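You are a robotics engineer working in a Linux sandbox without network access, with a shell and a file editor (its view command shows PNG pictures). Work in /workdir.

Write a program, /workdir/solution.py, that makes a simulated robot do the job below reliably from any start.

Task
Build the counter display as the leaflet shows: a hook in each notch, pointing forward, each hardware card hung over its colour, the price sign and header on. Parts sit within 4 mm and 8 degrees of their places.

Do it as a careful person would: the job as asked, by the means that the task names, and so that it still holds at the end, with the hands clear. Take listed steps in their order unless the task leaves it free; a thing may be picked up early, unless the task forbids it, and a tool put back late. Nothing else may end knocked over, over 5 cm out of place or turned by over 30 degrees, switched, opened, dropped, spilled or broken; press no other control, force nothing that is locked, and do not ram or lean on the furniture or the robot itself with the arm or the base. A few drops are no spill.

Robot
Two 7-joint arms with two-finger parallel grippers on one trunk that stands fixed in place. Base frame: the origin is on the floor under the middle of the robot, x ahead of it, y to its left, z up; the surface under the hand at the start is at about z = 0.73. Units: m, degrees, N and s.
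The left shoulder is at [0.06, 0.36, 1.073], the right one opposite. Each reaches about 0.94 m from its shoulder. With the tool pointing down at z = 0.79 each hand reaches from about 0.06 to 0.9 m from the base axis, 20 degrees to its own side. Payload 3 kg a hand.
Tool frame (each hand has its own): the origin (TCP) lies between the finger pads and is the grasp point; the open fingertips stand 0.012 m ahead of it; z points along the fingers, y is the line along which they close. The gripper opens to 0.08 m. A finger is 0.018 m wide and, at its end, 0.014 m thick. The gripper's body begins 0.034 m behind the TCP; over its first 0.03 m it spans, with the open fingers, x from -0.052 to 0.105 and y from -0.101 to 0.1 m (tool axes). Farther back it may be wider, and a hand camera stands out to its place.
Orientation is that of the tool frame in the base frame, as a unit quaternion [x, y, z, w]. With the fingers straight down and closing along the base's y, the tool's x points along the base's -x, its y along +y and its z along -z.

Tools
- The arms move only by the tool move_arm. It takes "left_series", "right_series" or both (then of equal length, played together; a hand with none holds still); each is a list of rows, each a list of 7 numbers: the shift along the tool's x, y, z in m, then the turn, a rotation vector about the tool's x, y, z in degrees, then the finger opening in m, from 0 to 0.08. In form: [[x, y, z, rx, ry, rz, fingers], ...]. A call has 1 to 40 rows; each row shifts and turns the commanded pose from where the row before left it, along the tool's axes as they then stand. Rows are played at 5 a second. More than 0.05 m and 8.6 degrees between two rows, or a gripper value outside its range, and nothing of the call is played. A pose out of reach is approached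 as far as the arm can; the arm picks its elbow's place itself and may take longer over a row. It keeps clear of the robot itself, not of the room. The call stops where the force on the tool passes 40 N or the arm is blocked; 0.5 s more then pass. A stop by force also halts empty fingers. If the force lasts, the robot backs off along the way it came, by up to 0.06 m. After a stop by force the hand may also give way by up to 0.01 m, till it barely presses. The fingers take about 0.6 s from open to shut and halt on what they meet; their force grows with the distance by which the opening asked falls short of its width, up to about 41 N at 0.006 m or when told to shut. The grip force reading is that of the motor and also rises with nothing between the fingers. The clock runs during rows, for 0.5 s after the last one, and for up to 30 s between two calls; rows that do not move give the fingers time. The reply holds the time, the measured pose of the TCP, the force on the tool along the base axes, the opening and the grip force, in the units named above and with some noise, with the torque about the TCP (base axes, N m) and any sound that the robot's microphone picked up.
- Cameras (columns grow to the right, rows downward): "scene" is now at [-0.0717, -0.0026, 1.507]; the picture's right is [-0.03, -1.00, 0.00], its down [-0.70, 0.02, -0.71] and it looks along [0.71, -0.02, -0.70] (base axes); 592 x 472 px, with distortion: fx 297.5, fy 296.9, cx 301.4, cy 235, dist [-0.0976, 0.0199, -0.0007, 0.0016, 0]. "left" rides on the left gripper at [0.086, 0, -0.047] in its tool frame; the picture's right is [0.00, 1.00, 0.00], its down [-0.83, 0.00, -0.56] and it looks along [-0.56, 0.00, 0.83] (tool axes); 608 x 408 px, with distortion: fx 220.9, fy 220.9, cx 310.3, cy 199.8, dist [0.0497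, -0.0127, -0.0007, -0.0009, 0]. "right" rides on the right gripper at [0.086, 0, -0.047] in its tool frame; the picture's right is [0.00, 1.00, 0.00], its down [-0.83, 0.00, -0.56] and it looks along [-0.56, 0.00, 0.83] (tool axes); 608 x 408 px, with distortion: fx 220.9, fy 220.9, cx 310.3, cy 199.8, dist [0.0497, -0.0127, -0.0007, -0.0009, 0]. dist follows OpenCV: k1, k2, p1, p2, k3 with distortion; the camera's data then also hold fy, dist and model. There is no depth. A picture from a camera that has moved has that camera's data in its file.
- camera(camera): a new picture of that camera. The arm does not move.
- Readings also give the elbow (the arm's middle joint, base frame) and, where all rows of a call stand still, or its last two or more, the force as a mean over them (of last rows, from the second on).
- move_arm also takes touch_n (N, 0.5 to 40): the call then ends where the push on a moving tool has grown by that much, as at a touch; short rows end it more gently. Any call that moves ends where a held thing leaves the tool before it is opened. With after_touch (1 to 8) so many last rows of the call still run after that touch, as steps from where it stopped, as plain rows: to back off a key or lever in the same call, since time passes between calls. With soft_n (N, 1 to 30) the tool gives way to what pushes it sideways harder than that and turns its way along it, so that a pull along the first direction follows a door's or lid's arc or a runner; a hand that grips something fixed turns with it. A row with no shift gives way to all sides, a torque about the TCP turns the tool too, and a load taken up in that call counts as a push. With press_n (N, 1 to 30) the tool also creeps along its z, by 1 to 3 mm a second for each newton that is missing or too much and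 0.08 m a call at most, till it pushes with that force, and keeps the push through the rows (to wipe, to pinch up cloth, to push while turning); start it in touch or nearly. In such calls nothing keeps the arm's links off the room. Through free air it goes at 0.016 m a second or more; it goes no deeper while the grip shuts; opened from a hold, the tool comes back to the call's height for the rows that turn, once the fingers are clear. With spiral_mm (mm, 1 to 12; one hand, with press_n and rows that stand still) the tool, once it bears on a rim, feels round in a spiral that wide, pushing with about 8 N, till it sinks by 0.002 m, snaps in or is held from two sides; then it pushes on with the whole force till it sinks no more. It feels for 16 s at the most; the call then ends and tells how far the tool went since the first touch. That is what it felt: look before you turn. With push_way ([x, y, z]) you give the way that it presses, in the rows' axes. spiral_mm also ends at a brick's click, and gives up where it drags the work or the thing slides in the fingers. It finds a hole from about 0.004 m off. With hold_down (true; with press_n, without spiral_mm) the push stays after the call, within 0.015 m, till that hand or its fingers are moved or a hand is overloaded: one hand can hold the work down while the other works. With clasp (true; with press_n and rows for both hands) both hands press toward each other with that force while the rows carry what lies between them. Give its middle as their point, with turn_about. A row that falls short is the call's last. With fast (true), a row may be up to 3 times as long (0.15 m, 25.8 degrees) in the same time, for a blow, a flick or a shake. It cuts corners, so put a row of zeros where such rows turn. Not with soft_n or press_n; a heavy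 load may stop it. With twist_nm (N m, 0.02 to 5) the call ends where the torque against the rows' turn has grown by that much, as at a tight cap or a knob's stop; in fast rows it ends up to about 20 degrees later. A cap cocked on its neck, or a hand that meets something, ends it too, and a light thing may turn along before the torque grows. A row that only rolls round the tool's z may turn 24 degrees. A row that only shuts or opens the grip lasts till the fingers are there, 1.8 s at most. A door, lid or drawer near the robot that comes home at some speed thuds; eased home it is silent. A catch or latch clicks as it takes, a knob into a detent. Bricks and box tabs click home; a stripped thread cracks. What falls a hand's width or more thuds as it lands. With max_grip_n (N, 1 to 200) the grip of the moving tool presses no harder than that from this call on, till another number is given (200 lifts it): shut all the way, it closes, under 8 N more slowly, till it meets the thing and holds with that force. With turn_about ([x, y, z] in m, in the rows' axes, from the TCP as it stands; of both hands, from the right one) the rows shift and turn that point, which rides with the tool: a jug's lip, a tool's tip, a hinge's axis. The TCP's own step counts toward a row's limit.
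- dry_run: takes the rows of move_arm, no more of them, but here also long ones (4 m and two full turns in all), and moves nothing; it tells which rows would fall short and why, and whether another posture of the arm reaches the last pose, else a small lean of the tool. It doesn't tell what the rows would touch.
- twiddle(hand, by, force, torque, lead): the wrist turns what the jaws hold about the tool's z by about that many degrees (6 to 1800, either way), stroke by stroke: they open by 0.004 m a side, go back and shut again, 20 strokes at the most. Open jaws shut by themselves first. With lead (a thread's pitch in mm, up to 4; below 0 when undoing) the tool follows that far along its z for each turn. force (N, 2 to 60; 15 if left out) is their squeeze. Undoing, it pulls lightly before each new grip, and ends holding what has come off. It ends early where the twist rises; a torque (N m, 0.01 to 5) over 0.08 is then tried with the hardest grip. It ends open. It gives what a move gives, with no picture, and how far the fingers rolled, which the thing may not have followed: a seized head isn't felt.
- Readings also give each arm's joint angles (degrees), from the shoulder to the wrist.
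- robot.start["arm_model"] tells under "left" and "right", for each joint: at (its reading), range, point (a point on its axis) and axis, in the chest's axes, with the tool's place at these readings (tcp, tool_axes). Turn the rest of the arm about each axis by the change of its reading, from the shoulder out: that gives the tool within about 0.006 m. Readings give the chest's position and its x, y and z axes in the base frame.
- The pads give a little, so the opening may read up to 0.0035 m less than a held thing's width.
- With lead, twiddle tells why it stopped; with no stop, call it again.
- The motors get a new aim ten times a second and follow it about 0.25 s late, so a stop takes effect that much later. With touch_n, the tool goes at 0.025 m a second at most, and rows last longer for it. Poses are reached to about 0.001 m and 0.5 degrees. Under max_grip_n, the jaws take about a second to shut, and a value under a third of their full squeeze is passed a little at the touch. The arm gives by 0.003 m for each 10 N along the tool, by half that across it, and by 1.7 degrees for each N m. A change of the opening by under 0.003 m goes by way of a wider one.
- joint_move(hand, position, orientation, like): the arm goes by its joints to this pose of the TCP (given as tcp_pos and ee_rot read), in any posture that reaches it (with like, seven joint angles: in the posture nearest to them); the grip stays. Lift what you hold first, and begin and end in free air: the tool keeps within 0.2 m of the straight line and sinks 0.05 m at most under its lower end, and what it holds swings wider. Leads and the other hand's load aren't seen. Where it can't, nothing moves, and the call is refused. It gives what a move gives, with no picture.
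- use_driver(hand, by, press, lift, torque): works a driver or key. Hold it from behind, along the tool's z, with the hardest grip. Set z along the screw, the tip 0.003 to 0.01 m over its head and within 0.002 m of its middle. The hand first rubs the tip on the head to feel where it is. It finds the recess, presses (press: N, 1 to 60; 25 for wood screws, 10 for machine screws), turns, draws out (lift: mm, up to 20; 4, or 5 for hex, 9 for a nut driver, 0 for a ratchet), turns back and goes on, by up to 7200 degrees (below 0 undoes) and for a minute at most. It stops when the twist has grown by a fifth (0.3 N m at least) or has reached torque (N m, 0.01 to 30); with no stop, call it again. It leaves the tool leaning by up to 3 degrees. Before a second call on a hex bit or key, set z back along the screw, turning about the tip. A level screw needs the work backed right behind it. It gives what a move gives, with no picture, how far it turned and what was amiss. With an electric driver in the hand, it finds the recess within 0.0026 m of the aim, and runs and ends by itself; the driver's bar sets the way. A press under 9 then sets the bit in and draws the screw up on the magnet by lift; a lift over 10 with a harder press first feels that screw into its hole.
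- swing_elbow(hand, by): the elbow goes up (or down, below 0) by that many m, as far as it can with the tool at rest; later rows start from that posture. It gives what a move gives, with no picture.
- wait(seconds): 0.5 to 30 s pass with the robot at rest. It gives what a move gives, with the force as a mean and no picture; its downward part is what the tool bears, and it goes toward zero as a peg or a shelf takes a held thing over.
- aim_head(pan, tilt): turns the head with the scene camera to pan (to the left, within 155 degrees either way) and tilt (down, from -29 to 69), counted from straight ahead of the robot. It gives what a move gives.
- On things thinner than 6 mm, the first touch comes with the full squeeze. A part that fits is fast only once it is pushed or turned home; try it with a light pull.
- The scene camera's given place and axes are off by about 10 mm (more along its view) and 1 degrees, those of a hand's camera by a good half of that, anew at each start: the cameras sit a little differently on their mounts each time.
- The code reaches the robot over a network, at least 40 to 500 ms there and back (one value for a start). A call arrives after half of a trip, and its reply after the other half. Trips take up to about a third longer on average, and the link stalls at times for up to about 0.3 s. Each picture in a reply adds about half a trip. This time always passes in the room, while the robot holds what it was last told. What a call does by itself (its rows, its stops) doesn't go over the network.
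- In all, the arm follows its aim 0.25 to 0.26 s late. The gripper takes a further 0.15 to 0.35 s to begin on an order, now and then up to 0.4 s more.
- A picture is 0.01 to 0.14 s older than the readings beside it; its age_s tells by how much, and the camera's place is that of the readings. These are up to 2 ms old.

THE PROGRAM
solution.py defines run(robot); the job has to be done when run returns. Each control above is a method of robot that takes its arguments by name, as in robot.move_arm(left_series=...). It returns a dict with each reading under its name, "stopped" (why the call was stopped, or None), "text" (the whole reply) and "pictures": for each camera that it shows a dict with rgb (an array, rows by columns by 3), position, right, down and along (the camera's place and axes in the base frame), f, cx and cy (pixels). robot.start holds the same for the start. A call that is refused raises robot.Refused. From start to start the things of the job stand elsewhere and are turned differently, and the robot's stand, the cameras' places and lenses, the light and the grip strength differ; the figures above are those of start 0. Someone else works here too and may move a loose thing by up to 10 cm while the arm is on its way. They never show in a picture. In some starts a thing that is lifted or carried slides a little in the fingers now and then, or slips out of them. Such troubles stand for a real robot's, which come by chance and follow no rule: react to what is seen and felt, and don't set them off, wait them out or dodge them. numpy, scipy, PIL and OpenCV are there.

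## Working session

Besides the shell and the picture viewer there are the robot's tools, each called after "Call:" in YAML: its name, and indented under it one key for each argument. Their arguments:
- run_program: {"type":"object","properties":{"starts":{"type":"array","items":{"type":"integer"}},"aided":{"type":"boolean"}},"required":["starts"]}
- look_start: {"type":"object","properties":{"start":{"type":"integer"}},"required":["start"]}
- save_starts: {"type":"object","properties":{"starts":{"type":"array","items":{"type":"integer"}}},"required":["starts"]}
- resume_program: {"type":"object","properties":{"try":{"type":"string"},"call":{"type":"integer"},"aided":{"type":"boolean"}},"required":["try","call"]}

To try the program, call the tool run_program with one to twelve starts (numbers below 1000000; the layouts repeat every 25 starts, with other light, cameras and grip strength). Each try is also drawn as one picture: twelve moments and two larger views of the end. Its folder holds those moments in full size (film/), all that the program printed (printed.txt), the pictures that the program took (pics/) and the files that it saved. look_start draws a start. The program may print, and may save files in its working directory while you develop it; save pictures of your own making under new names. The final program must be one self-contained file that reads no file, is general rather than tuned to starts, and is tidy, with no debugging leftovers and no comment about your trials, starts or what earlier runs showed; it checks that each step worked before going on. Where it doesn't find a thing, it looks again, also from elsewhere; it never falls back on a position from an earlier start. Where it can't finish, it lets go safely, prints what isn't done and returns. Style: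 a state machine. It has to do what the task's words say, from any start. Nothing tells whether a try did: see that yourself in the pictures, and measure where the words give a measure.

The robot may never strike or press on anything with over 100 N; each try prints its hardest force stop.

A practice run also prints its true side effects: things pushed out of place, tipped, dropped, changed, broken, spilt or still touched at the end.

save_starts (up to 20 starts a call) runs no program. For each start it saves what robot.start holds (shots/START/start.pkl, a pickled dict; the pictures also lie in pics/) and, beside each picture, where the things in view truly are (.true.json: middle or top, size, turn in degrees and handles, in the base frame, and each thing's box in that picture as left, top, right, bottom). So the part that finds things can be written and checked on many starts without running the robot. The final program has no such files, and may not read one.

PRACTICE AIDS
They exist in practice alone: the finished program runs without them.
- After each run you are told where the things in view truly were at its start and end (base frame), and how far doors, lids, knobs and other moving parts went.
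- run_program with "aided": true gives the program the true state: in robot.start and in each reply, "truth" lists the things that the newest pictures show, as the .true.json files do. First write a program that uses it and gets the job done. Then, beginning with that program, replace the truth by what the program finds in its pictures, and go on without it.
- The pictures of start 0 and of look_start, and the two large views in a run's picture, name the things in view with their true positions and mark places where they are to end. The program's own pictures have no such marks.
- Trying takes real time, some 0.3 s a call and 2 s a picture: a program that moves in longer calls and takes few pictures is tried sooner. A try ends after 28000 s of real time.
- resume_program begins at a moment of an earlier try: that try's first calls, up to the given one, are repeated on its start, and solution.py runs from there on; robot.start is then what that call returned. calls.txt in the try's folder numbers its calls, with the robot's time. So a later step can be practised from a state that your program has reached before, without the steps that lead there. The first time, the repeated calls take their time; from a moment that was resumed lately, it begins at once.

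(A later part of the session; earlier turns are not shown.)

```bash
cd /workdir/dev; time (timeout 280 python mock.py 10 0.03 5 2>&1 | tail -5); tail -25 mock.py
```

```text
                    for p in s.w.parts:
                        g=p.kind.grips; L=inv(p.pose)@T
                        d=np.linalg.norm(g.poses[:,:3,3]-L[:3,3],axis=1)+0.01*np.abs(g.poses[:,:3,:3]-L[:3,:3]).max((1,2))
                        for tw in p.kind.twins[1:0]: pass
                        if d.min()<0.012 and (not best or d.min()<best[0]): best=(d.min(),p,g.only([d.argmin()]))
                    if best:
                        _,p,g=best; v=untwist(inv(g.poses[0])@inv(p.pose)@T)*(1,0,1,0,1,0); s.load[h]=(p,inv(g.poses[0]@twist(v))); s.wd[h]=g.widths[0]-0.0005; s.carry(h); continue
                s.wd[h]=r[6]
        return s.reply()
    def camera(s,camera):
        p=dict(s.start['pictures'][camera]); p.pop('tag',None); b=s.w.drawn()
        for h in s.q:
            b+=(finger_boxes(s.wd[h]) if h==camera else hand_boxes(s.wd[h])).carried(s.tool(h))
        if camera!='scene':
            C=s.tool(camera)@s.mount[camera]; p.update(position=C[:3,3],right=C[:3,0],down=C[:3,1],along=C[:3,2])
        v=View.__new__(View); v.given=given_pose(p); v.lens=L=s.lens[camera]; d,paints=v.render(b)
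        d=np.minimum(d,3); P=(L.grid*d).transpose(1,2,0); n=unit(cross(np.diff(P,axis=0,append=P[-1:]),np.diff(P,axis=1,append=P[:,-1:])))@v.given[:3,:3].T
        im=COL[paints]*(0.8+0.3*np.abs(n[...,2:])-0.15*np.abs(n[...,:1])); im=cv2.GaussianBlur(np.float32(im),(0,0),0.8)
        p['rgb']=np.uint8(np.clip(cv2.resize(im,(L.width,L.height),interpolation=cv2.INTER_AREA)+s.rnd.normal(0,1.5,(L.height,L.width,1)),0,255))
        r=s.reply(); r['pictures']={camera:p}; r['truth']=[dict(name=q.name,centre=q.middle.tolist(),yaw=0,tilt=round(angle(q.pose[:3,2],Z))) for q in s.w.parts]; return r
if __name__=='__main__':
    n=int(sys.argv[1]); rate=float((sys.argv[2:] or [0])[0]); seed=int((sys.argv[3:] or [0])[0])
    d='/workdir/runs/mock%d_%d'%(n,seed); shutil.rmtree(d,ignore_errors=True); os.makedirs(d); os.chdir(d); sys.stdout=open('printed.txt','w',1); sys.stderr=sys.stdout
    tracer.OPT.update(troubles=99,seconds=9999); m=Mock(n,rate,seed); tracer.run(m)
    m.w.take_stock(); print('TRUE:',[p.name for p in m.w.places if not p.part] or 'all in place')
real	1m49.980s
user	1m48.702s
sys	0m1.224s
```

```bash
cd /workdir; tail -4 runs/mock10_5/printed.txt
```

```text
  finish #497 t=747
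The display is built.
end t=753 real 109 cpu 110 mem 392 calls 499 pics 190 troubles 0
TRUE: all in place
```

Call:
run_program:
  starts: [152,153,154,155,156,157,158,170]
  aided: true

```text
start 152: the program ran to its end; ended at 1428 s after 861 calls; force stops 0; side effects: none; picture: runs/025_start152/film.png
truly, at the start (base frame, m): display post middle [0.825, 0.11, 0.835], turned -90.0 degrees; display post middle [0.825, 0.19, 0.835], turned -90.0 degrees; display crossbar middle [0.689, -0.23, 0.759], turned 89.0 degrees; display hook middle [0.752, 0.162, 0.752], turned -147.0 degrees; display hook middle [0.592, 0.163, 0.752], turned 30.0 degrees; display hook middle [0.884, 0.246, 0.76], turned -66.0 degrees; display hook middle [0.62, 0.273, 0.752], turned -96.0 degrees; red hardware card middle [0.846, -0.15, 0.762], turned -73.0 degrees; yellow hardware card middle [0.665, -0.548, 0.747], turned 170.0 degrees; blue hardware card middle [0.57, -0.456, 0.747], turned -8.0 degrees; green hardware card middle [0.728, -0.448, 0.75], turned -75.0 degrees; price sign middle [0.625, -0.43, 0.761], turned -90.0 degrees; header sign middle [0.6, -0.13, 0.773], turned -90.0 degrees; counter display board middle [0.725, -0.13, 0.746], turned -90.0 degrees; display plinth middle [0.787, -0.13, 0.766], turned -90.0 degrees
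truly, at the end (base frame, m): display post middle [0.809, -0.28, 0.852], turned -90.0 degrees; display post middle [0.809, 0.02, 0.852], turned -90.0 degrees; display crossbar middle [0.808, -0.13, 0.919], turned 90.0 degrees; display hook middle [0.779, -0.095, 0.915], turned -90.0 degrees; display hook middle [0.779, -0.233, 0.915], turned -90.0 degrees; display hook middle [0.779, -0.028, 0.915], turned -90.0 degrees; display hook middle [0.779, -0.164, 0.915], turned -90.0 degrees; red hardware card middle [0.773, -0.029, 0.869], turned 88.0 degrees; yellow hardware card middle [0.774, -0.095, 0.87], turned 91.0 degrees; blue hardware card middle [0.773, -0.164, 0.869], turned 90.0 degrees; green hardware card middle [0.774, -0.232, 0.87], turned 90.0 degrees; price sign middle [0.748, -0.13, 0.777], turned -90.0 degrees; header sign middle [0.807, -0.131, 0.959], turned -90.0 degrees
 right (tilt 45 az 90 cam -0.7) -> header (tilt 45 az 90 cam -0.7) real 1757 cpu 174
  approach #820 t=1366
    follow #824 header 1v trust 3.0 g/a 4.8 a 8338 e 0.88/320 d 0.6 moved 1.3 0.2 err [0.6 0.7 1.4] (yaw -90.0 tilt 0)
    follow #826 header 2v trust 3.1 g/a 4.7 a 22890 e 0.87/630 d 0.4 moved 0.2 0.1 err [0.5 0.7 1.3] (yaw -90.0 tilt 0)
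    hand #833 1v trust 2.2 g/a 2.1 a 12622 e 0.84/256 d 1.1 slid [-0.  -0.  -0.4 -0.  -0.1  0. ] err [0.4 1.1 1.9] (yaw -90.0 tilt 0)
  carry #833 t=1386
    hand #837 1v trust 1.8 g/a 1.2 a 12527 e 0.85/256 d 1.1 slid [ 0.2 -0.  -0.5 -0.1 -0.1  0. ] err [0.5 0.9 1.7] (yaw -90.0 tilt 0)
  watch #837 t=1391
    observer dist 241 elev 16 az -179 along-y 0.96
    hand #840 2v trust 1.7 g/a 1.0 a 25039 e 0.79/1229 d 1.0 slid [-0.2 -0.2 -0.3 -0.1 -0.1  0.1] err [0.6 0.3 1.8] (yaw -90.0 tilt 0)
    gauge 2v seat [-0.5  0.1 -0.1  0.  -0.  -0.1] part-seat [ 0.7 -2.  47.9  0.1  0.3  0.3] d 0.7 err [ 0.6 -0.1  1.6] (yaw -90.0 tilt 0)
    hand #846 2v trust 1.6 g/a 1.3 a 24675 e 0.71/1313 d 1.0 slid [-0.2 -0.   0.2  0.   0.   0. ] err [0.4 0.5 0.9] (yaw -90.0 tilt 0)
    gauge 2v seat [-1.  -0.4 -0.4  0.  -0.   0.3] part-seat [ 0.9  0.6 26.3 -0.   0.2 -0.6] d 0.7 err [0.4 0.  0.7] (yaw -90.0 tilt 0)
    touch #850 short [ 0.9 -1.3 21. ] F [-0.8  0.5  0.9] [-9.  4. -2.]
    hand #852 2v trust 1.7 g/a 1.5 a 23485 e 0.68/1253 d 1.0 slid [-0.6 -0.   0.  -0.  -0.  -0.1] err [0.6 0.6 1.8] (yaw -90.0 tilt 0)
    gauge 2v seat [-1.1 -1.1  0.2  0.  -0.   0.4] part-seat [ 1.2 -0.4  0.8  0.  -0.2 -0.2] d 0.7 err [0.7 0.3 1.8] (yaw -90.0 tilt 0)
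  true_up #852 t=1409
  verify #857 t=1420
    follow #859 header 2v trust 1.5 g/a 2.4 a 20996 e 0.60/1515 d 0.6 moved 3.5 1.4 err [ 0.8 -3.   3.2] (yaw -90.0 tilt 4)
    gauge 2v seat [-0.5 -0.5  0.7  0.  -0.  -0. ] part-seat [-2.4 -0.8  1.2 -0.1 -3.3  0. ] d 0.5 err [ 0.6 -0.4  2.8] (yaw -90.0 tilt 4)
    follow #859 red card 2v trust 1.5 g/a 1.9 a 2415 e 0.53/524 d 1.4 moved 0.7 2.9 err [ 0.7 -0.9  3.2] (yaw 88.0 tilt 2)
    follow #859 yellow card 2v trust 2.1 g/a 2.2 a 2720 e 0.63/640 d 1.3 moved 0.9 0.5 err [ 0.6 -0.7  1.3] (yaw 91.0 tilt 2)
    follow #859 blue card 2v trust 2.3 g/a 2.0 a 2721 e 0.65/616 d 1.3 moved 1.6 1.1 err [ 1.4 -0.6  2.3] (yaw 90.0 tilt 2)
    follow #859 green card 2v trust 1.4 g/a 1.2 a 4253 e 0.60/731 d 1.0 moved 0.8 0.3 err [0.5 0.2 1.7] (yaw 90.0 tilt 2)
  finish #859 t=1420
The display is built.
end t=1428 real 1855 cpu 179 mem 376 calls 861 pics 264 troubles 2

start 153: the program ran to its end; ended at 1813 s after 1104 calls; force stops 0; side effects: none; picture: runs/025_start153/film.png
truly, at the start (base frame, m): display post middle [0.825, 0.21, 0.835], turned -90.0 degrees; display post middle [0.825, 0.29, 0.835], turned -90.0 degrees; display crossbar middle [0.665, -0.03, 0.76], turned -90.0 degrees; display hook middle [0.766, 0.297, 0.752], turned -172.0 degrees; display hook middle [0.664, 0.479, 0.742], turned -83.0 degrees; display hook middle [0.887, 0.476, 0.742], turned 80.0 degrees; display hook middle [0.515, 0.172, 0.738], turned -39.0 degrees; red hardware card middle [0.55, -0.371, 0.746], turned 118.0 degrees; yellow hardware card middle [0.867, -0.276, 0.747], turned 21.0 degrees; blue hardware card middle [0.665, -0.33, 0.747], turned -177.0 degrees; green hardware card middle [0.892, -0.424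, 0.747], turned 155.0 degrees; price sign middle [0.625, -0.33, 0.761], turned -90.0 degrees; header sign middle [0.6, -0.03, 0.773], turned -90.0 degrees; counter display board middle [0.725, -0.03, 0.746], turned -90.0 degrees
truly, at the end (base frame, m): display post middle [0.81, -0.18, 0.852], turned -90.0 degrees; display post middle [0.809, 0.12, 0.852], turned -180.0 degrees; display crossbar middle [0.809, -0.03, 0.918], turned -90.0 degrees; display hook middle [0.78, -0.132, 0.915], turned -90.0 degrees; display hook middle [0.779, 0.072, 0.915], turned -90.0 degrees; display hook middle [0.78, -0.064, 0.915], turned -90.0 degrees; display hook middle [0.779, 0.004, 0.915], turned -90.0 degrees; red hardware card middle [0.775, 0.072, 0.87], turned 88.0 degrees; yellow hardware card middle [0.774, 0.004, 0.87], turned 89.0 degrees; blue hardware card middle [0.774, -0.064, 0.87], turned 89.0 degrees; green hardware card middle [0.774, -0.132, 0.87], turned 90.0 degrees; price sign middle [0.749, -0.031, 0.777], turned -90.0 degrees; header sign middle [0.807, -0.031, 0.959], turned -90.0 degrees
 60 az 90 cam +0.9) real 2260 cpu 232
  approach #1066 t=1750
    follow #1070 header 1v trust 2.4 g/a 2.7 a 3512 e 0.77/679 d 0.5 moved 0.3 0.6 err [-1.  -0.6  0.8] (yaw -90.0 tilt 0)
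    follow #1072 header 2v trust 2.5 g/a 3.3 a 8505 e 0.77/1449 d 0.3 moved 0.2 0.0 err [-0.9 -0.6  1. ] (yaw -90.0 tilt 0)
    hand #1079 1v trust 2.8 g/a 2.4 a 6722 e 0.82/748 d 1.1 slid [-0.9 -0.   0.3 -0.1  0.7  0.1] err [ 0.2 -0.5  0.5] (yaw -90.0 tilt 0)
  carry #1079 t=1772
    hand #1082 1v trust 1.7 g/a 2.8 a 6783 e 0.65/746 d 1.2 slid [-1.1 -0.   0.1 -0.   0.6  0.2] err [-0.2 -1.1  1.6] (yaw -90.0 tilt 0)
  watch #1082 t=1776
    observer dist 236 elev 31 az 179 along-y 0.86
    hand #1085 2v trust 2.0 g/a 2.8 a 19234 e 0.69/1913 d 1.0 slid [-0.8 -0.1  0.5  0.   0.5  0.2] err [-0.3 -0.6  1.5] (yaw -90.0 tilt 0)
    gauge 2v seat [-0.6 -0.2 -0.4  0.  -0.   0.2] part-seat [ 0.6  1.  48.3  0.5  0.3 -0.1] d 0.7 err [-0.3 -0.6  1.8] (yaw -90.0 tilt 0)
    hand #1089 2v trust 2.1 g/a 3.1 a 17522 e 0.70/1853 d 1.0 slid [-0.5 -0.   0.3 -0.   0.  -0. ] err [ 0.2 -0.6  0.8] (yaw -90.0 tilt 0)
    gauge 2v seat [-0.5 -0.3 -0.8  0.  -0.   0.3] part-seat [-0.   0.2 25.8  0.  -0.2 -0.1] d 0.7 err [ 0.2 -0.5  1. ] (yaw -90.0 tilt 0)
    touch #1093 short [ 0.7  0.5 20.5] F [0.5 0.6 0.9] [-11.   3.  -2.]
    hand #1095 2v trust 2.4 g/a 2.9 a 15611 e 0.74/1768 d 1.0 slid [-1.1 -0.  -0.4 -0.   0.2 -0. ] err [-0.1 -1.   0.4] (yaw -90.0 tilt 0)
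    gauge 2v seat [ 0.3  0.1 -0.4  0.  -0.   0.1] part-seat [-0.1  0.1  0.6  0.  -0.3  0.2] d 0.7 err [-0.1 -0.3  1.1] (yaw -90.0 tilt 0)
  true_up #1095 t=1794
  verify #1100 t=1806
    follow #1102 header 2v trust 1.1 g/a 2.6 a 13570 e 0.54/2067 d 0.8 moved 2.7 0.7 err [ 0.5 -0.6  2.5] (yaw -90.0 tilt 4)
    gauge 2v seat [-0.5 -0.1  0.6  0.  -0.   0.1] part-seat [-2.1 -1.   0.7  0.1 -1.4  0.4] d 0.4 err [ 0.2 -0.5  2.3] (yaw -90.0 tilt 4)
    follow #1102 red card 2v trust 0.9 g/a 1.1 a 1708 e 0.51/607 d 1.4 moved 1.2 0.2 err [-1.1 -1.4  2.1] (yaw 88.0 tilt 2)
    follow #1102 yellow card 2v trust 1.6 g/a 2.0 a 1786 e 0.55/605 d 1.4 moved 0.9 1.0 err [-0.9 -1.1  2.2] (yaw 89.0 tilt 2)
    follow #1102 blue card 2v trust 1.0 g/a 1.3 a 1899 e 0.50/619 d 1.3 moved 0.8 1.0 err [-0.6 -0.9  2.3] (yaw 89.0 tilt 2)
    follow #1102 green card 2v trust 0.6 g/a 1.1 a 2040 e 0.44/593 d 1.4 moved 0.8 0.4 err [-1.9  0.1  2.2] (yaw 90.0 tilt 2)
  finish #1102 t=1806
The display is built.
end t=1813 real 2351 cpu 238 mem 375 calls 1104 pics 323 troubles 4

start 154: the program ran to its end; ended at 2257 s after 1220 calls; force stops 0; side effects: none; picture: runs/025_start154/film.png
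truly, at the start (base frame, m): display post middle [0.825, 0.21, 0.835], turned -90.0 degrees; display post middle [0.825, 0.29, 0.835], turned -90.0 degrees; display crossbar middle [0.669, -0.142, 0.758], turned -88.0 degrees; display hook middle [0.728, 0.237, 0.752], turned 28.0 degrees; display hook middle [0.561, 0.203, 0.752], turned -25.0 degrees; display hook middle [0.934, 0.297, 0.742], turned 139.0 degrees; display hook middle [0.735, 0.174, 0.752], turned 86.0 degrees; red hardware card middle [0.859, -0.247, 0.747], turned 35.0 degrees; yellow hardware card middle [0.79, -0.33, 0.75], turned 30.0 degrees; blue hardware card middle [0.81, -0.48, 0.744], turned 40.0 degrees; green hardware card middle [0.542, -0.327, 0.744], turned 80.0 degrees; price sign middle [0.625, -0.33, 0.761], turned -90.0 degrees; header sign middle [0.599, -0.062, 0.773], turned 89.0 degrees; counter display board middle [0.725, -0.03, 0.746], turned -90.0 degrees; display plinth middle [0.787, -0.03, 0.766], turned -90.0 degrees
truly, at the end (base frame, m): display post middle [0.81, 0.12, 0.851], turned -90.0 degrees; display post middle [0.81, -0.18, 0.851], turned 90.0 degrees; display crossbar middle [0.809, -0.031, 0.918], turned -90.0 degrees; display hook middle [0.78, -0.065, 0.916], turned -90.0 degrees; display hook middle [0.78, -0.132, 0.916], turned -90.0 degrees; display hook middle [0.78, 0.071, 0.916], turned -90.0 degrees; display hook middle [0.78, 0.003, 0.916], turned -90.0 degrees; red hardware card middle [0.774, 0.071, 0.87], turned 89.0 degrees; yellow hardware card middle [0.776, 0.003, 0.87], turned 89.0 degrees; blue hardware card middle [0.775, -0.065, 0.87], turned 90.0 degrees; green hardware card middle [0.774, -0.132, 0.87], turned 92.0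 degrees; price sign middle [0.749, -0.031, 0.777], turned -90.0 degrees; header sign middle [0.808, -0.031, 0.959], turned -90.0 degrees
 60 az 90 cam +0.9) real 2746 cpu 247
  approach #1172 t=2166
    follow #1177 header 1v trust 2.3 g/a 3.7 a 3583 e 0.75/677 d 0.4 moved 2.7 0.1 err [-1.3  0.8  1.8] (yaw -180.0 tilt 0)
    follow #1179 header 2v trust 2.4 g/a 4.0 a 8829 e 0.74/1352 d 0.3 moved 0.2 0.1 err [-1.4  0.6  1.7] (yaw -180.0 tilt 0)
    hand #1187 1v trust 2.7 g/a 3.4 a 6919 e 0.81/734 d 1.1 slid [-0.1 -0.   0.1  0.   0.2  0. ] err [-1.4  0.1  1.5] (yaw -180.0 tilt 0)
  carry #1187 t=2195
    hand #1196 1v trust 2.8 g/a 3.2 a 6893 e 0.82/725 d 1.1 slid [-0.6 -0.   1.   0.   0.1  0. ] err [ 0.3 -0.8  1. ] (yaw -90.0 tilt 0)
  watch #1196 t=2214
    observer dist 236 elev 31 az 179 along-y 0.86
    hand #1199 2v trust 2.4 g/a 2.9 a 20458 e 0.75/1943 d 0.9 slid [ 0.1 -0.1  0.7  0.  -0.1  0.1] err [0.3 0.2 1.3] (yaw -90.0 tilt 0)
    gauge 2v seat [-1.   0.3 -0.5 -0.  -0.   0.1] part-seat [-0.1  1.  46.8 -0.2  0.1 -0.1] d 0.7 err [ 0.2 -0.   1.6] (yaw -90.0 tilt 0)
    hand #1205 2v trust 2.4 g/a 3.1 a 18451 e 0.76/1857 d 1.0 slid [-0.4 -0.   0.  -0.1 -0.1 -0. ] err [-0.3 -0.8  1.2] (yaw -90.0 tilt 1)
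    gauge 2v seat [-0.9  0.6 -0.2 -0.  -0.  -0. ] part-seat [ 0.2 -0.9 25.5 -0.1 -0.3  0.1] d 0.7 err [-0.4 -0.7  1.6] (yaw -90.0 tilt 1)
    touch #1209 short [ 0.3  0.  20.8] F [-0.3 -0.7  0.3] [ 4. -4.  2.]
    hand #1211 2v trust 2.8 g/a 3.1 a 16734 e 0.82/1779 d 1.0 slid [-0.5  0.   0.2  0.1 -0.   0. ] err [-0.   0.2  1.6] (yaw -90.0 tilt 0)
    gauge 2v seat [-0.5  0.3 -0.1 -0.  -0.  -0.1] part-seat [ 0.1  0.3  0.6  0.  -0.2  0. ] d 0.7 err [-0.   0.3  1.8] (yaw -90.0 tilt 0)
  true_up #1211 t=2235
  verify #1216 t=2248
    follow #1218 header 2v trust 2.0 g/a 3.1 a 14585 e 0.69/2084 d 0.6 moved 1.5 0.6 err [-0.3  0.4  2.2] (yaw -90.0 tilt 3)
    gauge 2v seat [-1.   0.6  0.3 -0.  -0.   0. ] part-seat [-1.8 -0.9  0.9 -0.  -2.8  0.2] d 0.3 err [-0.4  0.4  2.5] (yaw -90.0 tilt 3)
    follow #1218 red card 2v trust 1.3 g/a 1.2 a 1787 e 0.58/584 d 1.3 moved 0.7 0.6 err [-0.8 -0.1  2.2] (yaw 89.0 tilt 3)
    follow #1218 yellow card 2v trust 2.7 g/a 2.1 a 1849 e 0.72/616 d 1.2 moved 0.6 0.8 err [-0.7 -0.3  2.4] (yaw 89.0 tilt 2)
    follow #1218 blue card 2v trust 1.3 g/a 1.1 a 1979 e 0.62/641 d 1.2 moved 0.8 0.3 err [-0.6 -0.6  2.4] (yaw 90.0 tilt 2)
    follow #1218 green card 2v trust 0.7 g/a 0.9 a 2066 e 0.53/611 d 1.2 moved 1.6 0.4 err [-0.1  0.2  1.2] (yaw 92.0 tilt 2)
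  finish #1218 t=2248
The display is built.
end t=2257 real 2886 cpu 255 mem 379 calls 1220 pics 353 troubles 9

start 155: the program ran to its end; ended at 1965 s after 1108 calls; force stops 0; side effects: none; picture: runs/025_start155/film.png
truly, at the start (base frame, m): display post middle [0.825, 0.21, 0.835], turned -90.0 degrees; display post middle [0.825, 0.29, 0.835], turned -90.0 degrees; display crossbar middle [0.665, -0.03, 0.76], turned -90.0 degrees; display hook middle [0.529, 0.207, 0.738], turned -113.0 degrees; display hook middle [0.63, 0.349, 0.752], turned -99.0 degrees; display hook middle [0.793, 0.405, 0.752], turned 84.0 degrees; display hook middle [0.887, 0.283, 0.76], turned -36.0 degrees; red hardware card middle [0.823, -0.222, 0.772], turned -10.0 degrees; yellow hardware card middle [0.541, -0.244, 0.743], turned 13.0 degrees; blue hardware card middle [0.709, -0.189, 0.747], turned 0.0 degrees; green hardware card middle [0.909, -0.372, 0.743], turned -14.0 degrees; price sign middle [0.625, -0.33, 0.761], turned -90.0 degrees; header sign middle [0.626, 0.088, 0.773], turned -91.0 degrees; counter display board middle [0.725, -0.03, 0.746], turned -90.0 degrees; display plinth middle [0.787, -0.03, 0.766], turned -90.0 degrees
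truly, at the end (base frame, m): display post middle [0.81, -0.18, 0.851], turned -90.0 degrees; display post middle [0.81, 0.12, 0.851], turned -90.0 degrees; display crossbar middle [0.809, -0.031, 0.918], turned -90.0 degrees; display hook middle [0.78, 0.003, 0.916], turned -90.0 degrees; display hook middle [0.78, -0.133, 0.916], turned -90.0 degrees; display hook middle [0.78, -0.064, 0.916], turned -90.0 degrees; display hook middle [0.78, 0.071, 0.916], turned -90.0 degrees; red hardware card middle [0.774, 0.071, 0.87], turned -92.0 degrees; yellow hardware card middle [0.775, 0.003, 0.87], turned -91.0 degrees; blue hardware card middle [0.775, -0.064, 0.87], turned 90.0 degrees; green hardware card middle [0.775, -0.133, 0.87], turned 92.0 degrees; price sign middle [0.749, -0.031, 0.777], turned -90.0 degrees; header sign middle [0.808, -0.031, 0.959], turned -90.0 degrees
.1 -0.   0.1  0. ] err [-1.8  0.   1.1] (yaw 180.0 tilt 0)
  carry #1072 t=1903
    hand #1081 1v trust 2.6 g/a 3.5 a 6592 e 0.79/737 d 1.1 slid [-0.7  0.   2.  -0.1  0.1  0. ] err [-0.3  0.5  1.4] (yaw -90.0 tilt 0)
    hand #1081 1v trust 2.6 g/a 3.5 a 6614 e 0.79/737 d 1.1 slid [ 0.2 -0.  -0.1 -0.  -0.   0. ] err [-0.3  0.5  1.5] (yaw -90.0 tilt 0)
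  watch #1081 t=1920
    observer dist 236 elev 32 az 162 along-y 0.81
    hand #1084 2v trust 2.4 g/a 3.0 a 19694 e 0.74/1915 d 1.0 slid [ 1.2 -0.6 -0.8 -0.1 -0.3  0.1] err [0.3 0.3 2.4] (yaw -90.0 tilt 0)
    gauge 2v seat [-1.8 -0.5 -0.2 -0.  -0.   0.1] part-seat [ 0.5  1.6 47.1 -0.1  0.1  0.2] d 0.7 err [0.3 0.3 2.3] (yaw -90.0 tilt 0)
    hand #1090 2v trust 2.6 g/a 3.2 a 18011 e 0.78/1851 d 1.0 slid [-0.2 -0.  -0.4 -0.2 -0.   0. ] err [-0.4  0.3  1.7] (yaw -90.0 tilt 0)
    gauge 2v seat [-1.5 -0.7 -0.7 -0.  -0.   0.2] part-seat [-0.5  0.9 26.8 -0.1  0.1 -0.4] d 0.7 err [-0.5  0.4  1.5] (yaw -90.0 tilt 0)
    touch #1094 short [ 1.  -0.8 20.7] F [-0.7  0.3  0.5] [ 6.  3. -2.]
    hand #1096 2v trust 2.8 g/a 3.1 a 16149 e 0.81/1738 d 1.0 slid [ 0.2 -0.   0.2 -0.   0.  -0.1] err [-0.2 -0.   1.8] (yaw -90.0 tilt 0)
    gauge 2v seat [-0.7 -0.6 -0.3 -0.  -0.   0.1] part-seat [-0.1 -0.6  0.6  0.1  0.1  0.2] d 0.7 err [-0.2 -0.1  1.8] (yaw -90.0 tilt 0)
  true_up #1096 t=1940
  verify #1101 t=1952
    follow #1103 header 2v trust 2.0 g/a 2.8 a 13607 e 0.68/2035 d 0.6 moved 2.4 0.8 err [ 0.  -0.2  3.4] (yaw -90.0 tilt 4)
    gauge 2v seat [-0.9 -0.9  0.7 -0.  -0.   0.1] part-seat [-1.9 -0.4  1.1  0.  -3.3 -0. ] d 0.3 err [-0.2 -0.1  3.2] (yaw -90.0 tilt 4)
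    follow #1103 red card 2v trust 1.4 g/a 1.3 a 2108 e 0.58/659 d 1.3 moved 0.8 1.4 err [-0.4 -0.   2.8] (yaw -92.0 tilt 2)
    follow #1103 yellow card 2v trust 1.3 g/a 1.3 a 1812 e 0.56/613 d 1.4 moved 0.6 1.2 err [-2.4 -0.5  2.2] (yaw -91.0 tilt 2)
    follow #1103 blue card 2v trust 0.3 g/a 0.2 a 1726 e 0.57/606 d 1.7 moved 3.7 0.8 err [ 0.8 -1.2  4.3] (yaw 90.0 tilt 2)
    follow #1103 green card 2v trust -0.2 g/a 0.0 a 1570 e 0.51/543 d 1.4 moved 1.0 1.4 err [-0.6  1.   1.5] (yaw 92.0 tilt 2)
    follow #1103 green card 2v trust -0.2 g/a 0.0 a 1570 e 0.51/543 d 1.4 moved 1.0 1.4 err [-0.6  1.   1.5] (yaw 92.0 tilt 2)
    follow #1107 green card 3v trust 0.4 g/a 0.6 a 2992 e 0.53/847 d 1.0 moved 1.0 1.1 err [-0.4  0.7  1.8] (yaw 92.0 tilt 2)
  finish #1107 t=1961
The display is built.
end t=1965 real 2564 cpu 252 mem 405 calls 1108 pics 349 troubles 5

start 156: the program ran to its end; ended at 1618 s after 892 calls; force stops 0; side effects: none; picture: runs/025_start156/film.png
truly, at the start (base frame, m): display post middle [0.825, 0.11, 0.835], turned -90.0 degrees; display post middle [0.825, 0.19, 0.835], turned -90.0 degrees; display crossbar middle [0.665, -0.13, 0.76], turned -90.0 degrees; display hook middle [0.838, 0.249, 0.752], turned 139.0 degrees; display hook middle [0.632, 0.299, 0.752], turned 161.0 degrees; display hook middle [0.863, 0.136, 0.752], turned 174.0 degrees; display hook middle [0.618, 0.4, 0.742], turned 159.0 degrees; red hardware card middle [0.645, -0.361, 0.747], turned -84.0 degrees; yellow hardware card middle [0.769, -0.371, 0.747], turned -27.0 degrees; blue hardware card middle [0.69, -0.509, 0.75], turned 86.0 degrees; green hardware card middle [0.907, -0.47, 0.743], turned -2.0 degrees; price sign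 middle [0.625, -0.43, 0.761], turned -90.0 degrees; header sign middle [0.6, -0.13, 0.773], turned -90.0 degrees; counter display board middle [0.725, -0.13, 0.746], turned -90.0 degrees; display plinth middle [0.787, -0.13, 0.766], turned -90.0 degrees
truly, at the end (base frame, m): display post middle [0.809, -0.28, 0.852], turned -90.0 degrees; display post middle [0.809, 0.02, 0.852], turned -90.0 degrees; display crossbar middle [0.809, -0.129, 0.918], turned -90.0 degrees; display hook middle [0.779, -0.028, 0.915], turned -90.0 degrees; display hook middle [0.779, -0.164, 0.915], turned -90.0 degrees; display hook middle [0.779, -0.231, 0.915], turned -90.0 degrees; display hook middle [0.779, -0.096, 0.915], turned -90.0 degrees; red hardware card middle [0.773, -0.027, 0.87], turned 89.0 degrees; yellow hardware card middle [0.775, -0.096, 0.87], turned 89.0 degrees; blue hardware card middle [0.774, -0.164, 0.87], turned 89.0 degrees; green hardware card middle [0.774, -0.231, 0.87], turned 89.0 degrees; price sign middle [0.748, -0.131, 0.777], turned -90.0 degrees; header sign middle [0.807, -0.131, 0.959], turned -90.0 degrees
90 cam +0.5) -> header (tilt 30 az 90 cam +0.5) real 1936 cpu 163
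  approach #850 t=1543
    follow #854 header 1v trust 2.9 g/a 4.0 a 5133 e 0.83/1056 d 0.4 moved 1.3 0.2 err [ 0.3 -1.6 -0.4] (yaw -90.0 tilt 0)
    follow #856 header 2v trust 3.1 g/a 4.0 a 10848 e 0.86/1799 d 0.4 moved 1.1 0.0 err [ 0.3 -0.8  0.4] (yaw -90.0 tilt 0)
    hand #864 1v trust 3.5 g/a 3.5 a 6026 e 0.94/506 d 1.7 slid [ 0.3  0.   0.6  0.1  0.2 -0. ] err [ 0.4 -1.1 -0.5] (yaw -90.0 tilt 0)
  carry #864 t=1567
    hand #868 1v trust 2.7 g/a 3.5 a 6033 e 0.81/507 d 1.8 slid [0.4 0.  0.4 0.1 0.2 0. ] err [ 0.2 -0.1  0.1] (yaw -90.0 tilt 0)
  watch #868 t=1573
    observer dist 248 elev 1 az 159 along-y 0.93
    hand #871 2v trust 2.3 g/a 1.5 a 15577 e 0.84/1237 d 1.2 slid [ 1.  -0.3  0.3  0.  -0.   0.1] err [-0.1  0.3  0.4] (yaw -90.0 tilt 0)
    gauge 2v seat [-3.3  0.6  0.5  0.  -0.   0.1] part-seat [ 2.3  1.5 46.9 -0.3  0.  -0.4] d 0.7 err [-0.   0.2  0.2] (yaw -90.0 tilt 0)
    hand #877 2v trust 2.7 g/a 2.1 a 16968 e 0.80/1271 d 1.2 slid [-0.2 -0.   0.   0.  -0.  -0. ] err [ 0.4  0.1 -0.1] (yaw -90.0 tilt 0)
    gauge 2v seat [-2.2  0.8 -0.1  0.  -0.  -0.2] part-seat [-0.3 -0.6 25.7 -0.3  0.   0.5] d 0.7 err [ 0.4  0.4 -0.6] (yaw -90.0 tilt 0)
    touch #881 short [ 0.1  0.8 20.2] F [0.7 0.1 1.1] [12. -4.  3.]
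    hand #883 2v trust 3.0 g/a 2.9 a 17963 e 0.84/1536 d 1.2 slid [-0.1 -0.  -0.5  0.   0.1 -0.1] err [-0.2 -0.6  0.2] (yaw -90.0 tilt 0)
    gauge 2v seat [-1.4  0.9  0.2  0.  -0.  -0.2] part-seat [-0.7  0.7  0.  -0.2 -0.  -0.1] d 0.7 err [-0.2 -0.2 -0. ] (yaw -90.0 tilt 0)
  true_up #883 t=1595
  verify #888 t=1609
    follow #890 header 2v trust 1.6 g/a 2.6 a 18028 e 0.63/2462 d 0.6 moved 1.7 0.2 err [ 0.8 -0.1  1.1] (yaw -90.0 tilt 4)
    gauge 2v seat [-2.  -0.3  0.8  0.  -0.   0.3] part-seat [-1.4  0.1  0.4 -0.1 -3.1 -0.3] d 0.3 err [ 0.5 -0.1  1. ] (yaw -90.0 tilt 4)
    follow #890 red card 2v trust 2.4 g/a 2.5 a 5935 e 0.67/937 d 1.1 moved 0.8 0.3 err [ 0.8 -1.6  0.8] (yaw 89.0 tilt 2)
    follow #890 yellow card 2v trust 2.6 g/a 2.5 a 4306 e 0.71/767 d 1.2 moved 0.9 0.5 err [ 0.4 -0.9  0.7] (yaw 89.0 tilt 2)
    follow #890 blue card 2v trust 1.3 g/a 1.1 a 3395 e 0.60/700 d 1.3 moved 1.0 0.9 err [-0.3 -1.   1.1] (yaw 89.0 tilt 2)
    follow #890 green card 2v trust 1.0 g/a 0.8 a 2595 e 0.62/526 d 1.5 moved 1.9 4.4 err [-1.7  0.3  0.7] (yaw 89.0 tilt 2)
  finish #890 t=1609
The display is built.
end t=1618 real 2044 cpu 168 mem 379 calls 892 pics 262 troubles 3

start 157: the program ran to its end; ended at 862 s after 513 calls; force stops 0; side effects: none; picture: runs/025_start157/film.png
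truly, at the start (base frame, m): display post middle [0.825, 0.21, 0.835], turned -90.0 degrees; display post middle [0.825, 0.29, 0.835], turned -90.0 degrees; display crossbar middle [0.665, -0.03, 0.76], turned -90.0 degrees; display hook middle [0.941, 0.294, 0.742], turned 40.0 degrees; display hook middle [0.715, 0.37, 0.752], turned 46.0 degrees; display hook middle [0.663, 0.224, 0.752], turned -173.0 degrees; display hook middle [0.618, 0.263, 0.752], turned -173.0 degrees; red hardware card middle [0.885, -0.27, 0.747], turned 155.0 degrees; yellow hardware card middle [0.746, -0.325, 0.749], turned -111.0 degrees; blue hardware card middle [0.659, -0.304, 0.747], turned -2.0 degrees; green hardware card middle [0.878, -0.405, 0.747], turned -123.0 degrees; price sign middle [0.625, -0.33, 0.761], turned -90.0 degrees; header sign middle [0.563, -0.203, 0.773], turned -87.0 degrees; counter display board middle [0.725, -0.03, 0.746], turned -90.0 degrees; display plinth middle [0.787, -0.03, 0.766], turned -90.0 degrees
truly, at the end (base frame, m): display post middle [0.81, -0.18, 0.851], turned -90.0 degrees; display post middle [0.81, 0.12, 0.851], turned -90.0 degrees; display crossbar middle [0.81, -0.031, 0.918], turned -90.0 degrees; display hook middle [0.948, 0.033, 0.742], turned -4.0 degrees; display hook middle [0.781, 0.003, 0.918], turned -90.0 degrees; display hook middle [0.781, -0.064, 0.917], turned -90.0 degrees; display hook middle [0.781, -0.133, 0.917], turned -90.0 degrees; red hardware card middle [0.885, -0.27, 0.747], turned 155.0 degrees; yellow hardware card middle [0.746, -0.325, 0.749], turned -111.0 degrees; blue hardware card middle [0.659, -0.304, 0.747], turned -2.0 degrees; green hardware card middle [0.878, -0.405,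 0.747], turned -123.0 degrees; price sign middle [0.748, -0.03, 0.777], turned -90.0 degrees; header sign middle [0.563, -0.203, 0.773], turned -87.0 degrees
.8 err [-1.8  0.7  0.2] (yaw 0.0 tilt 0)
    follow #410 hook 2v trust 2.0 g/a 4.2 a 3809 e 0.69/800 d 0.5 moved 1.1 1.2 err [-2.4  0.7  1.1] (yaw 0.0 tilt 0)
    hand #418 1v trust 1.4 g/a 3.2 a 3158 e 0.61/396 d 0.9 slid [ 0.6  0.  -0.1 -0.1 -0.8  0. ] err [-2.2  0.2  1.3] (yaw 0.0 tilt 0)
  carry #418 t=688
    hand #422 1v trust 1.1 g/a 1.3 a 3262 e 0.66/397 d 0.9 slid [ 1.9  0.  -1.4  0.   0.8  0.1] err [0.3 4.3 2. ] (yaw -90.0 tilt 1)
    hand #422 1v trust 1.1 g/a 1.3 a 3353 e 0.66/397 d 0.9 slid [ 0.7  0.  -0.5  0.1  0.2 -0.1] err [0.3 5.1 2.3] (yaw -90.0 tilt 1)
  carry #422 t=694
    hand #424 1v trust 1.2 g/a 1.3 a 3353 e 0.68/396 d 0.9 slid [ 0.4 -0.   0.8 -0.  -0.1  0.1] err [0.4 4.3 1.5] (yaw -90.0 tilt 0)
  watch #424 t=696
TEST DROP
   ! call 427 move_arm  ['heard: thud']
watch: the hook has slipped out of the left hand
  recover #427 t=700
  search #428 t=702
    follow #439 price sign 3v trust 2.3 g/a 3.1 a 5425 e 0.74/810 d 0.7 moved 1.7 0.7 err [-0.5 -0.7  1.4] (yaw -90.0 tilt 0)
NO ERRAND for hook over red
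  survey #439 t=718
  board [724.9 -31.3 740.1] crossbar[ 85   0 179]; header[-162 -173   33]; post[  85 -150  113]; post[ 85 150 113]; price sign[22  0 37]; red card[ 160 -241    7]; yellow card[  21 -296   10]; blue card[ -66 -275    7]; green card[ 153 -376    7]; hook[ 56  34 178]; hook[223  64   2]; hook[  56 -103  178]; hook[ 56 -34 178]
NO ERRAND for hook over red
  survey #472 t=781
  board [724.9 -31.3 740.1] crossbar[ 85   0 179]; header[-163 -173   33]; post[  85 -150  113]; post[ 85 150 113]; price sign[23  0 37]; red card[ 160 -241    8]; yellow card[  21 -295   11]; blue card[ -66 -275    7]; green card[ 153 -376    7]; hook[ 56  33 178]; hook[223  64   2]; hook[  56 -103  178]; hook[ 56 -34 178]
  inspect #503 t=838
    gauge 4v seat [-0.3  0.3 -0.1 -0.1  0.4 -0. ] part-seat [-0.5  0.6 -0.8  0.7 -0.6  0.4] d 0.7 err [-0.7 -0.3 -0.8] (yaw -90.0 tilt 0)
    gauge 4v seat [ 0.2  0.3  0.9 -0.1 -0.4 -0.1] part-seat [ 0.  -0.6 -0.6  0.8 -2.8  0. ] d 0.4 err [-0.2 -0.6  0.3] (yaw -90.0 tilt 1)
    gauge 4v seat [ 0.3  0.3  0.8 -0.1 -0.4 -0. ] part-seat [ 0.2  0.2 -0.1 -0.1 -2.  -0.6] d 0.5 err [ 0.3 -0.8  0.6] (yaw -90.0 tilt 1)
    gauge 4v seat [ 0.3  0.3  0.8 -0.1 -0.3 -0. ] part-seat [ 0.2 -0.3  0.2  1.  -1.1 -0.2] d 0.4 err [ 0.5 -0.3 -0.1] (yaw -90.0 tilt 0)
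  finish #512 t=858
Not done: hook over red, red card, yellow card, blue card, green card, header
end t=862 real 1124 cpu 110 mem 379 calls 513 pics 171 troubles 1

start 158: the program ran to its end; ended at 1217 s after 762 calls; force stops 0; side effects: none; picture: runs/025_start158/film.png
truly, at the start (base frame, m): display post middle [0.825, 0.21, 0.835], turned -90.0 degrees; display post middle [0.825, 0.29, 0.835], turned -90.0 degrees; display crossbar middle [0.647, -0.028, 0.76], turned -93.0 degrees; display hook middle [0.675, 0.202, 0.752], turned 71.0 degrees; display hook middle [0.758, 0.29, 0.752], turned 8.0 degrees; display hook middle [0.599, 0.37, 0.752], turned -105.0 degrees; display hook middle [0.784, 0.453, 0.742], turned -83.0 degrees; red hardware card middle [0.904, -0.287, 0.745], turned 127.0 degrees; yellow hardware card middle [0.886, -0.178, 0.747], turned -9.0 degrees; blue hardware card middle [0.895, -0.362, 0.747], turned 134.0 degrees; green hardware card middle [0.548, -0.22, 0.745], turned 91.0 degrees; price sign middle [0.625, -0.33, 0.761], turned -90.0 degrees; header sign middle [0.589, -0.006, 0.773], turned -90.0 degrees; counter display board middle [0.725, -0.03, 0.746], turned -90.0 degrees
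truly, at the end (base frame, m): display post middle [0.81, -0.18, 0.851], turned -90.0 degrees; display post middle [0.809, 0.12, 0.852], turned -90.0 degrees; display crossbar middle [0.809, -0.03, 0.918], turned -90.0 degrees; display hook middle [0.779, 0.072, 0.916], turned -90.0 degrees; display hook middle [0.779, 0.003, 0.916], turned -90.0 degrees; display hook middle [0.78, -0.132, 0.916], turned -90.0 degrees; display hook middle [0.78, -0.065, 0.916], turned -90.0 degrees; red hardware card middle [0.773, 0.072, 0.87], turned -87.0 degrees; yellow hardware card middle [0.774, 0.003, 0.87], turned 89.0 degrees; blue hardware card middle [0.775, -0.065, 0.87], turned 90.0 degrees; green hardware card middle [0.775, -0.132, 0.87], turned 92.0 degrees; price sign middle [0.748, -0.031, 0.777], turned -90.0 degrees; header sign middle [0.807, -0.031, 0.959], turned -90.0 degrees
+0.9) -> header (tilt 60 az 90 cam +0.9) real 1530 cpu 135
  approach #719 t=1148
    follow #724 header 1v trust 3.0 g/a 3.5 a 3426 e 0.86/711 d 0.4 moved 1.6 0.7 err [ 1.3 -0.6  0.7] (yaw -90.0 tilt 0)
    follow #726 header 2v trust 3.1 g/a 3.8 a 8268 e 0.87/1438 d 0.3 moved 0.2 0.1 err [ 1.3 -0.5  0.6] (yaw -90.0 tilt 0)
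    hand #734 1v trust 3.2 g/a 3.0 a 6511 e 0.89/758 d 1.1 slid [ 0.1  0.  -0.   0.  -0.1  0. ] err [-0.4 -0.8  0.2] (yaw -90.0 tilt 0)
  carry #734 t=1172
    hand #738 1v trust 2.4 g/a 2.4 a 6514 e 0.75/743 d 1.1 slid [-0.1  0.   0.1  0.  -0.1  0.1] err [ 0.1 -0.2  0.7] (yaw -90.0 tilt 0)
  watch #738 t=1179
    observer dist 237 elev 31 az -179 along-y 0.86
    hand #741 2v trust 1.8 g/a 2.4 a 20090 e 0.65/1972 d 1.0 slid [ 1.4 -0.3  0.   0.1 -0.3  0.1] err [-0.3 -0.7  0.6] (yaw -90.0 tilt 0)
    gauge 2v seat [-2.2  0.  -0.1  0.  -0.  -0.1] part-seat [ 1.1 -0.5 47.4 -0.1  0.2  0.1] d 0.7 err [-0.3 -1.1  0.4] (yaw -90.0 tilt 0)
    hand #747 2v trust 2.1 g/a 2.6 a 18191 e 0.70/1891 d 1.0 slid [ 0.1 -0.  -0.2 -0.  -0.1  0. ] err [-0.1 -0.7  0.6] (yaw -90.0 tilt 0)
    gauge 2v seat [-2.1 -0.4 -0.6  0.  -0.   0.3] part-seat [ 0.2  0.4 26.3  0.1 -0.2 -0.3] d 0.7 err [-0.1 -0.6  0.8] (yaw -90.0 tilt 0)
    touch #751 short [-0.6  0.5 21.2] F [ 0.  -0.3  0.8] [-4. -4.  1.]
    hand #753 2v trust 2.3 g/a 2.7 a 16477 e 0.73/1774 d 1.0 slid [-0.2 -0.   0.1 -0.2 -0.3 -0.1] err [ 0.3 -0.5  0.5] (yaw -90.0 tilt 0)
    gauge 2v seat [-1.7 -0.2 -0.1  0.  -0.   0.2] part-seat [-0.6  0.5  0.6  0.  -0.2  0. ] d 0.7 err [ 0.4 -0.4  0.6] (yaw -90.0 tilt 0)
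  true_up #753 t=1198
  verify #758 t=1209
    follow #760 header 2v trust 2.0 g/a 2.7 a 14670 e 0.68/2063 d 0.6 moved 1.5 1.5 err [ 1.6 -0.   1.3] (yaw -90.0 tilt 4)
    gauge 2v seat [-1.1 -0.2  0.4  0.  -0.   0.2] part-seat [-1.  -0.5  1.3 -0.  -3.4  0.1] d 0.3 err [ 1.6 -0.3  1.8] (yaw -90.0 tilt 4)
    follow #760 red card 2v trust 1.1 g/a 1.3 a 1802 e 0.52/632 d 1.4 moved 1.4 0.3 err [ 0.7 -0.5  1.4] (yaw -87.0 tilt 2)
    follow #760 yellow card 2v trust 2.2 g/a 2.2 a 1894 e 0.64/624 d 1.3 moved 1.7 0.9 err [ 0.5 -1.2  0.7] (yaw 89.0 tilt 2)
    follow #760 blue card 2v trust 1.4 g/a 1.4 a 2005 e 0.55/635 d 1.6 moved 3.0 0.8 err [ 1.6 -0.9  3.2] (yaw 90.0 tilt 2)
    follow #760 green card 2v trust 0.5 g/a 0.8 a 2084 e 0.49/614 d 1.8 moved 2.6 2.5 err [0.9 0.7 3.3] (yaw 92.0 tilt 2)
  finish #760 t=1209
The display is built.
end t=1217 real 1634 cpu 140 mem 378 calls 762 pics 235 troubles 1

start 170: the program ran to its end; ended at 1140 s after 781 calls; force stops 0; side effects: none; picture: runs/025_start170/film.png
truly, at the start (base frame, m): display post middle [0.825, 0.21, 0.835], turned -90.0 degrees; display post middle [0.825, 0.29, 0.835], turned -90.0 degrees; display crossbar middle [0.665, -0.03, 0.76], turned -90.0 degrees; display hook middle [0.603, 0.336, 0.752], turned -69.0 degrees; display hook middle [0.536, 0.057, 0.742], turned 13.0 degrees; display hook middle [0.875, 0.223, 0.752], turned 176.0 degrees; display hook middle [0.593, 0.26, 0.752], turned 66.0 degrees; red hardware card middle [0.629, -0.401, 0.747], turned -68.0 degrees; yellow hardware card middle [0.901, -0.403, 0.746], turned -51.0 degrees; blue hardware card middle [0.77, -0.252, 0.747], turned -26.0 degrees; green hardware card middle [0.68, -0.232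, 0.747], turned 100.0 degrees; price sign middle [0.625, -0.33, 0.761], turned -90.0 degrees; header sign middle [0.569, -0.16, 0.773], turned 89.0 degrees; counter display board middle [0.725, -0.03, 0.746], turned -90.0 degrees; display plinth middle [0.787, -0.03, 0.766], turned -90.0 degrees
truly, at the end (base frame, m): display post middle [0.809, -0.18, 0.851], turned -90.0 degrees; display post middle [0.81, 0.12, 0.852], turned -90.0 degrees; display crossbar middle [0.809, -0.03, 0.918], turned -90.0 degrees; display hook middle [0.78, 0.004, 0.916], turned -90.0 degrees; display hook middle [0.78, -0.064, 0.916], turned -90.0 degrees; display hook middle [0.78, -0.132, 0.916], turned -90.0 degrees; display hook middle [0.78, 0.073, 0.916], turned -90.0 degrees; red hardware card middle [0.774, 0.073, 0.87], turned 90.0 degrees; yellow hardware card middle [0.776, 0.005, 0.87], turned 89.0 degrees; blue hardware card middle [0.775, -0.064, 0.87], turned 89.0 degrees; green hardware card middle [0.775, -0.132, 0.87], turned 90.0 degrees; price sign middle [0.748, -0.031, 0.777], turned -90.0 degrees; header sign middle [0.807, -0.031, 0.959], turned 90.0 degrees
right (tilt 60 az 89 cam +0.9) -> header (tilt 60 az 90 cam +0.9) real 1477 cpu 142
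  approach #740 t=1079
    follow #744 header 1v trust 1.9 g/a 3.4 a 3968 e 0.68/926 d 0.4 moved 0.8 0.2 err [-0.4  0.5  1.3] (yaw 89.0 tilt 0)
    follow #746 header 2v trust 2.0 g/a 3.6 a 9989 e 0.69/1897 d 0.3 moved 0.4 0.1 err [-0.2  0.2  1.6] (yaw 89.0 tilt 0)
    hand #754 1v trust 2.8 g/a 3.2 a 7844 e 0.82/939 d 1.1 slid [ 1.7 -0.  -0.3 -0.1 -0.5 -0.2] err [0.6 0.6 2.1] (yaw 89.0 tilt 1)
  carry #754 t=1101
    hand #757 1v trust 2.3 g/a 2.3 a 7828 e 0.74/943 d 1.2 slid [ 1.4 -0.  -0.  -0.2 -0.5 -0.1] err [0.5 0.7 1.7] (yaw 90.0 tilt 0)
  watch #757 t=1104
    observer dist 237 elev 31 az -179 along-y 0.85
    hand #760 2v trust 2.1 g/a 2.2 a 20483 e 0.70/2126 d 1.0 slid [ 0.4 -0.2 -0.3 -0.2 -0.2  0. ] err [0.4 0.1 1.5] (yaw 90.0 tilt 0)
    gauge 2v seat [-1.3 -0.3 -0.1  0.  -0.   0.1] part-seat [ 0.9  0.1 47.6  0.1  0.  -0.3] d 0.7 err [ 0.4 -0.   1.2] (yaw 90.0 tilt 0)
    hand #766 2v trust 2.3 g/a 2.6 a 18760 e 0.73/2052 d 1.0 slid [ 0.4 -0.   0.  -0.  -0.3 -0. ] err [-0.3  0.5  1.2] (yaw 90.0 tilt 0)
    gauge 2v seat [-1.3 -0.5 -0.6  0.  -0.   0.3] part-seat [ 0.1  0.7 25.8 -0.1  0.  -0.1] d 0.7 err [-0.3  0.4  0.9] (yaw 90.0 tilt 0)
    touch #770 short [-0.4  0.3 20.9] F [ 0.  -0.2  1.4] [ 0. -3. -1.]
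    hand #772 2v trust 2.4 g/a 2.8 a 17049 e 0.74/1970 d 1.0 slid [ 0.2 -0.  -0.1 -0.  -0.2 -0.1] err [ 0.2 -0.1  1.2] (yaw 90.0 tilt 1)
    gauge 2v seat [-0.2  0.2 -0.2  0.  -0.  -0.2] part-seat [-1.4 -0.7  0.6  0.  -0.6  0.6] d 0.7 err [ 0.2 -0.3  1.2] (yaw 90.0 tilt 1)
  true_up #772 t=1122
  verify #777 t=1133
    follow #779 header 2v trust 2.1 g/a 2.9 a 13196 e 0.70/2004 d 0.7 moved 1.3 0.5 err [0.7 0.5 0.9] (yaw 90.0 tilt 4)
    gauge 2v seat [-0.5  0.   0.1  0.  -0.  -0.1] part-seat [-1.7 -0.9  0.8  0.1 -2.1  0.3] d 0.4 err [0.7 0.3 1.6] (yaw 90.0 tilt 4)
    follow #779 red card 2v trust 0.9 g/a 0.9 a 1726 e 0.56/626 d 1.3 moved 0.7 0.6 err [ 0.2 -0.9  2. ] (yaw 90.0 tilt 2)
    follow #779 yellow card 2v trust 2.1 g/a 2.1 a 1802 e 0.63/616 d 1.4 moved 1.1 1.0 err [-1.4 -0.7  1.1] (yaw 89.0 tilt 3)
    follow #779 blue card 2v trust 1.6 g/a 1.6 a 1940 e 0.55/635 d 1.3 moved 1.0 0.6 err [-1.1  0.5  2.1] (yaw 89.0 tilt 2)
    follow #779 green card 2v trust 0.9 g/a 0.9 a 1995 e 0.55/605 d 1.3 moved 1.2 0.8 err [-0.4  0.8  2. ] (yaw 90.0 tilt 2)
  finish #779 t=1133
The display is built.
end t=1140 real 1566 cpu 147 mem 376 calls 781 pics 258 troubles 1
```

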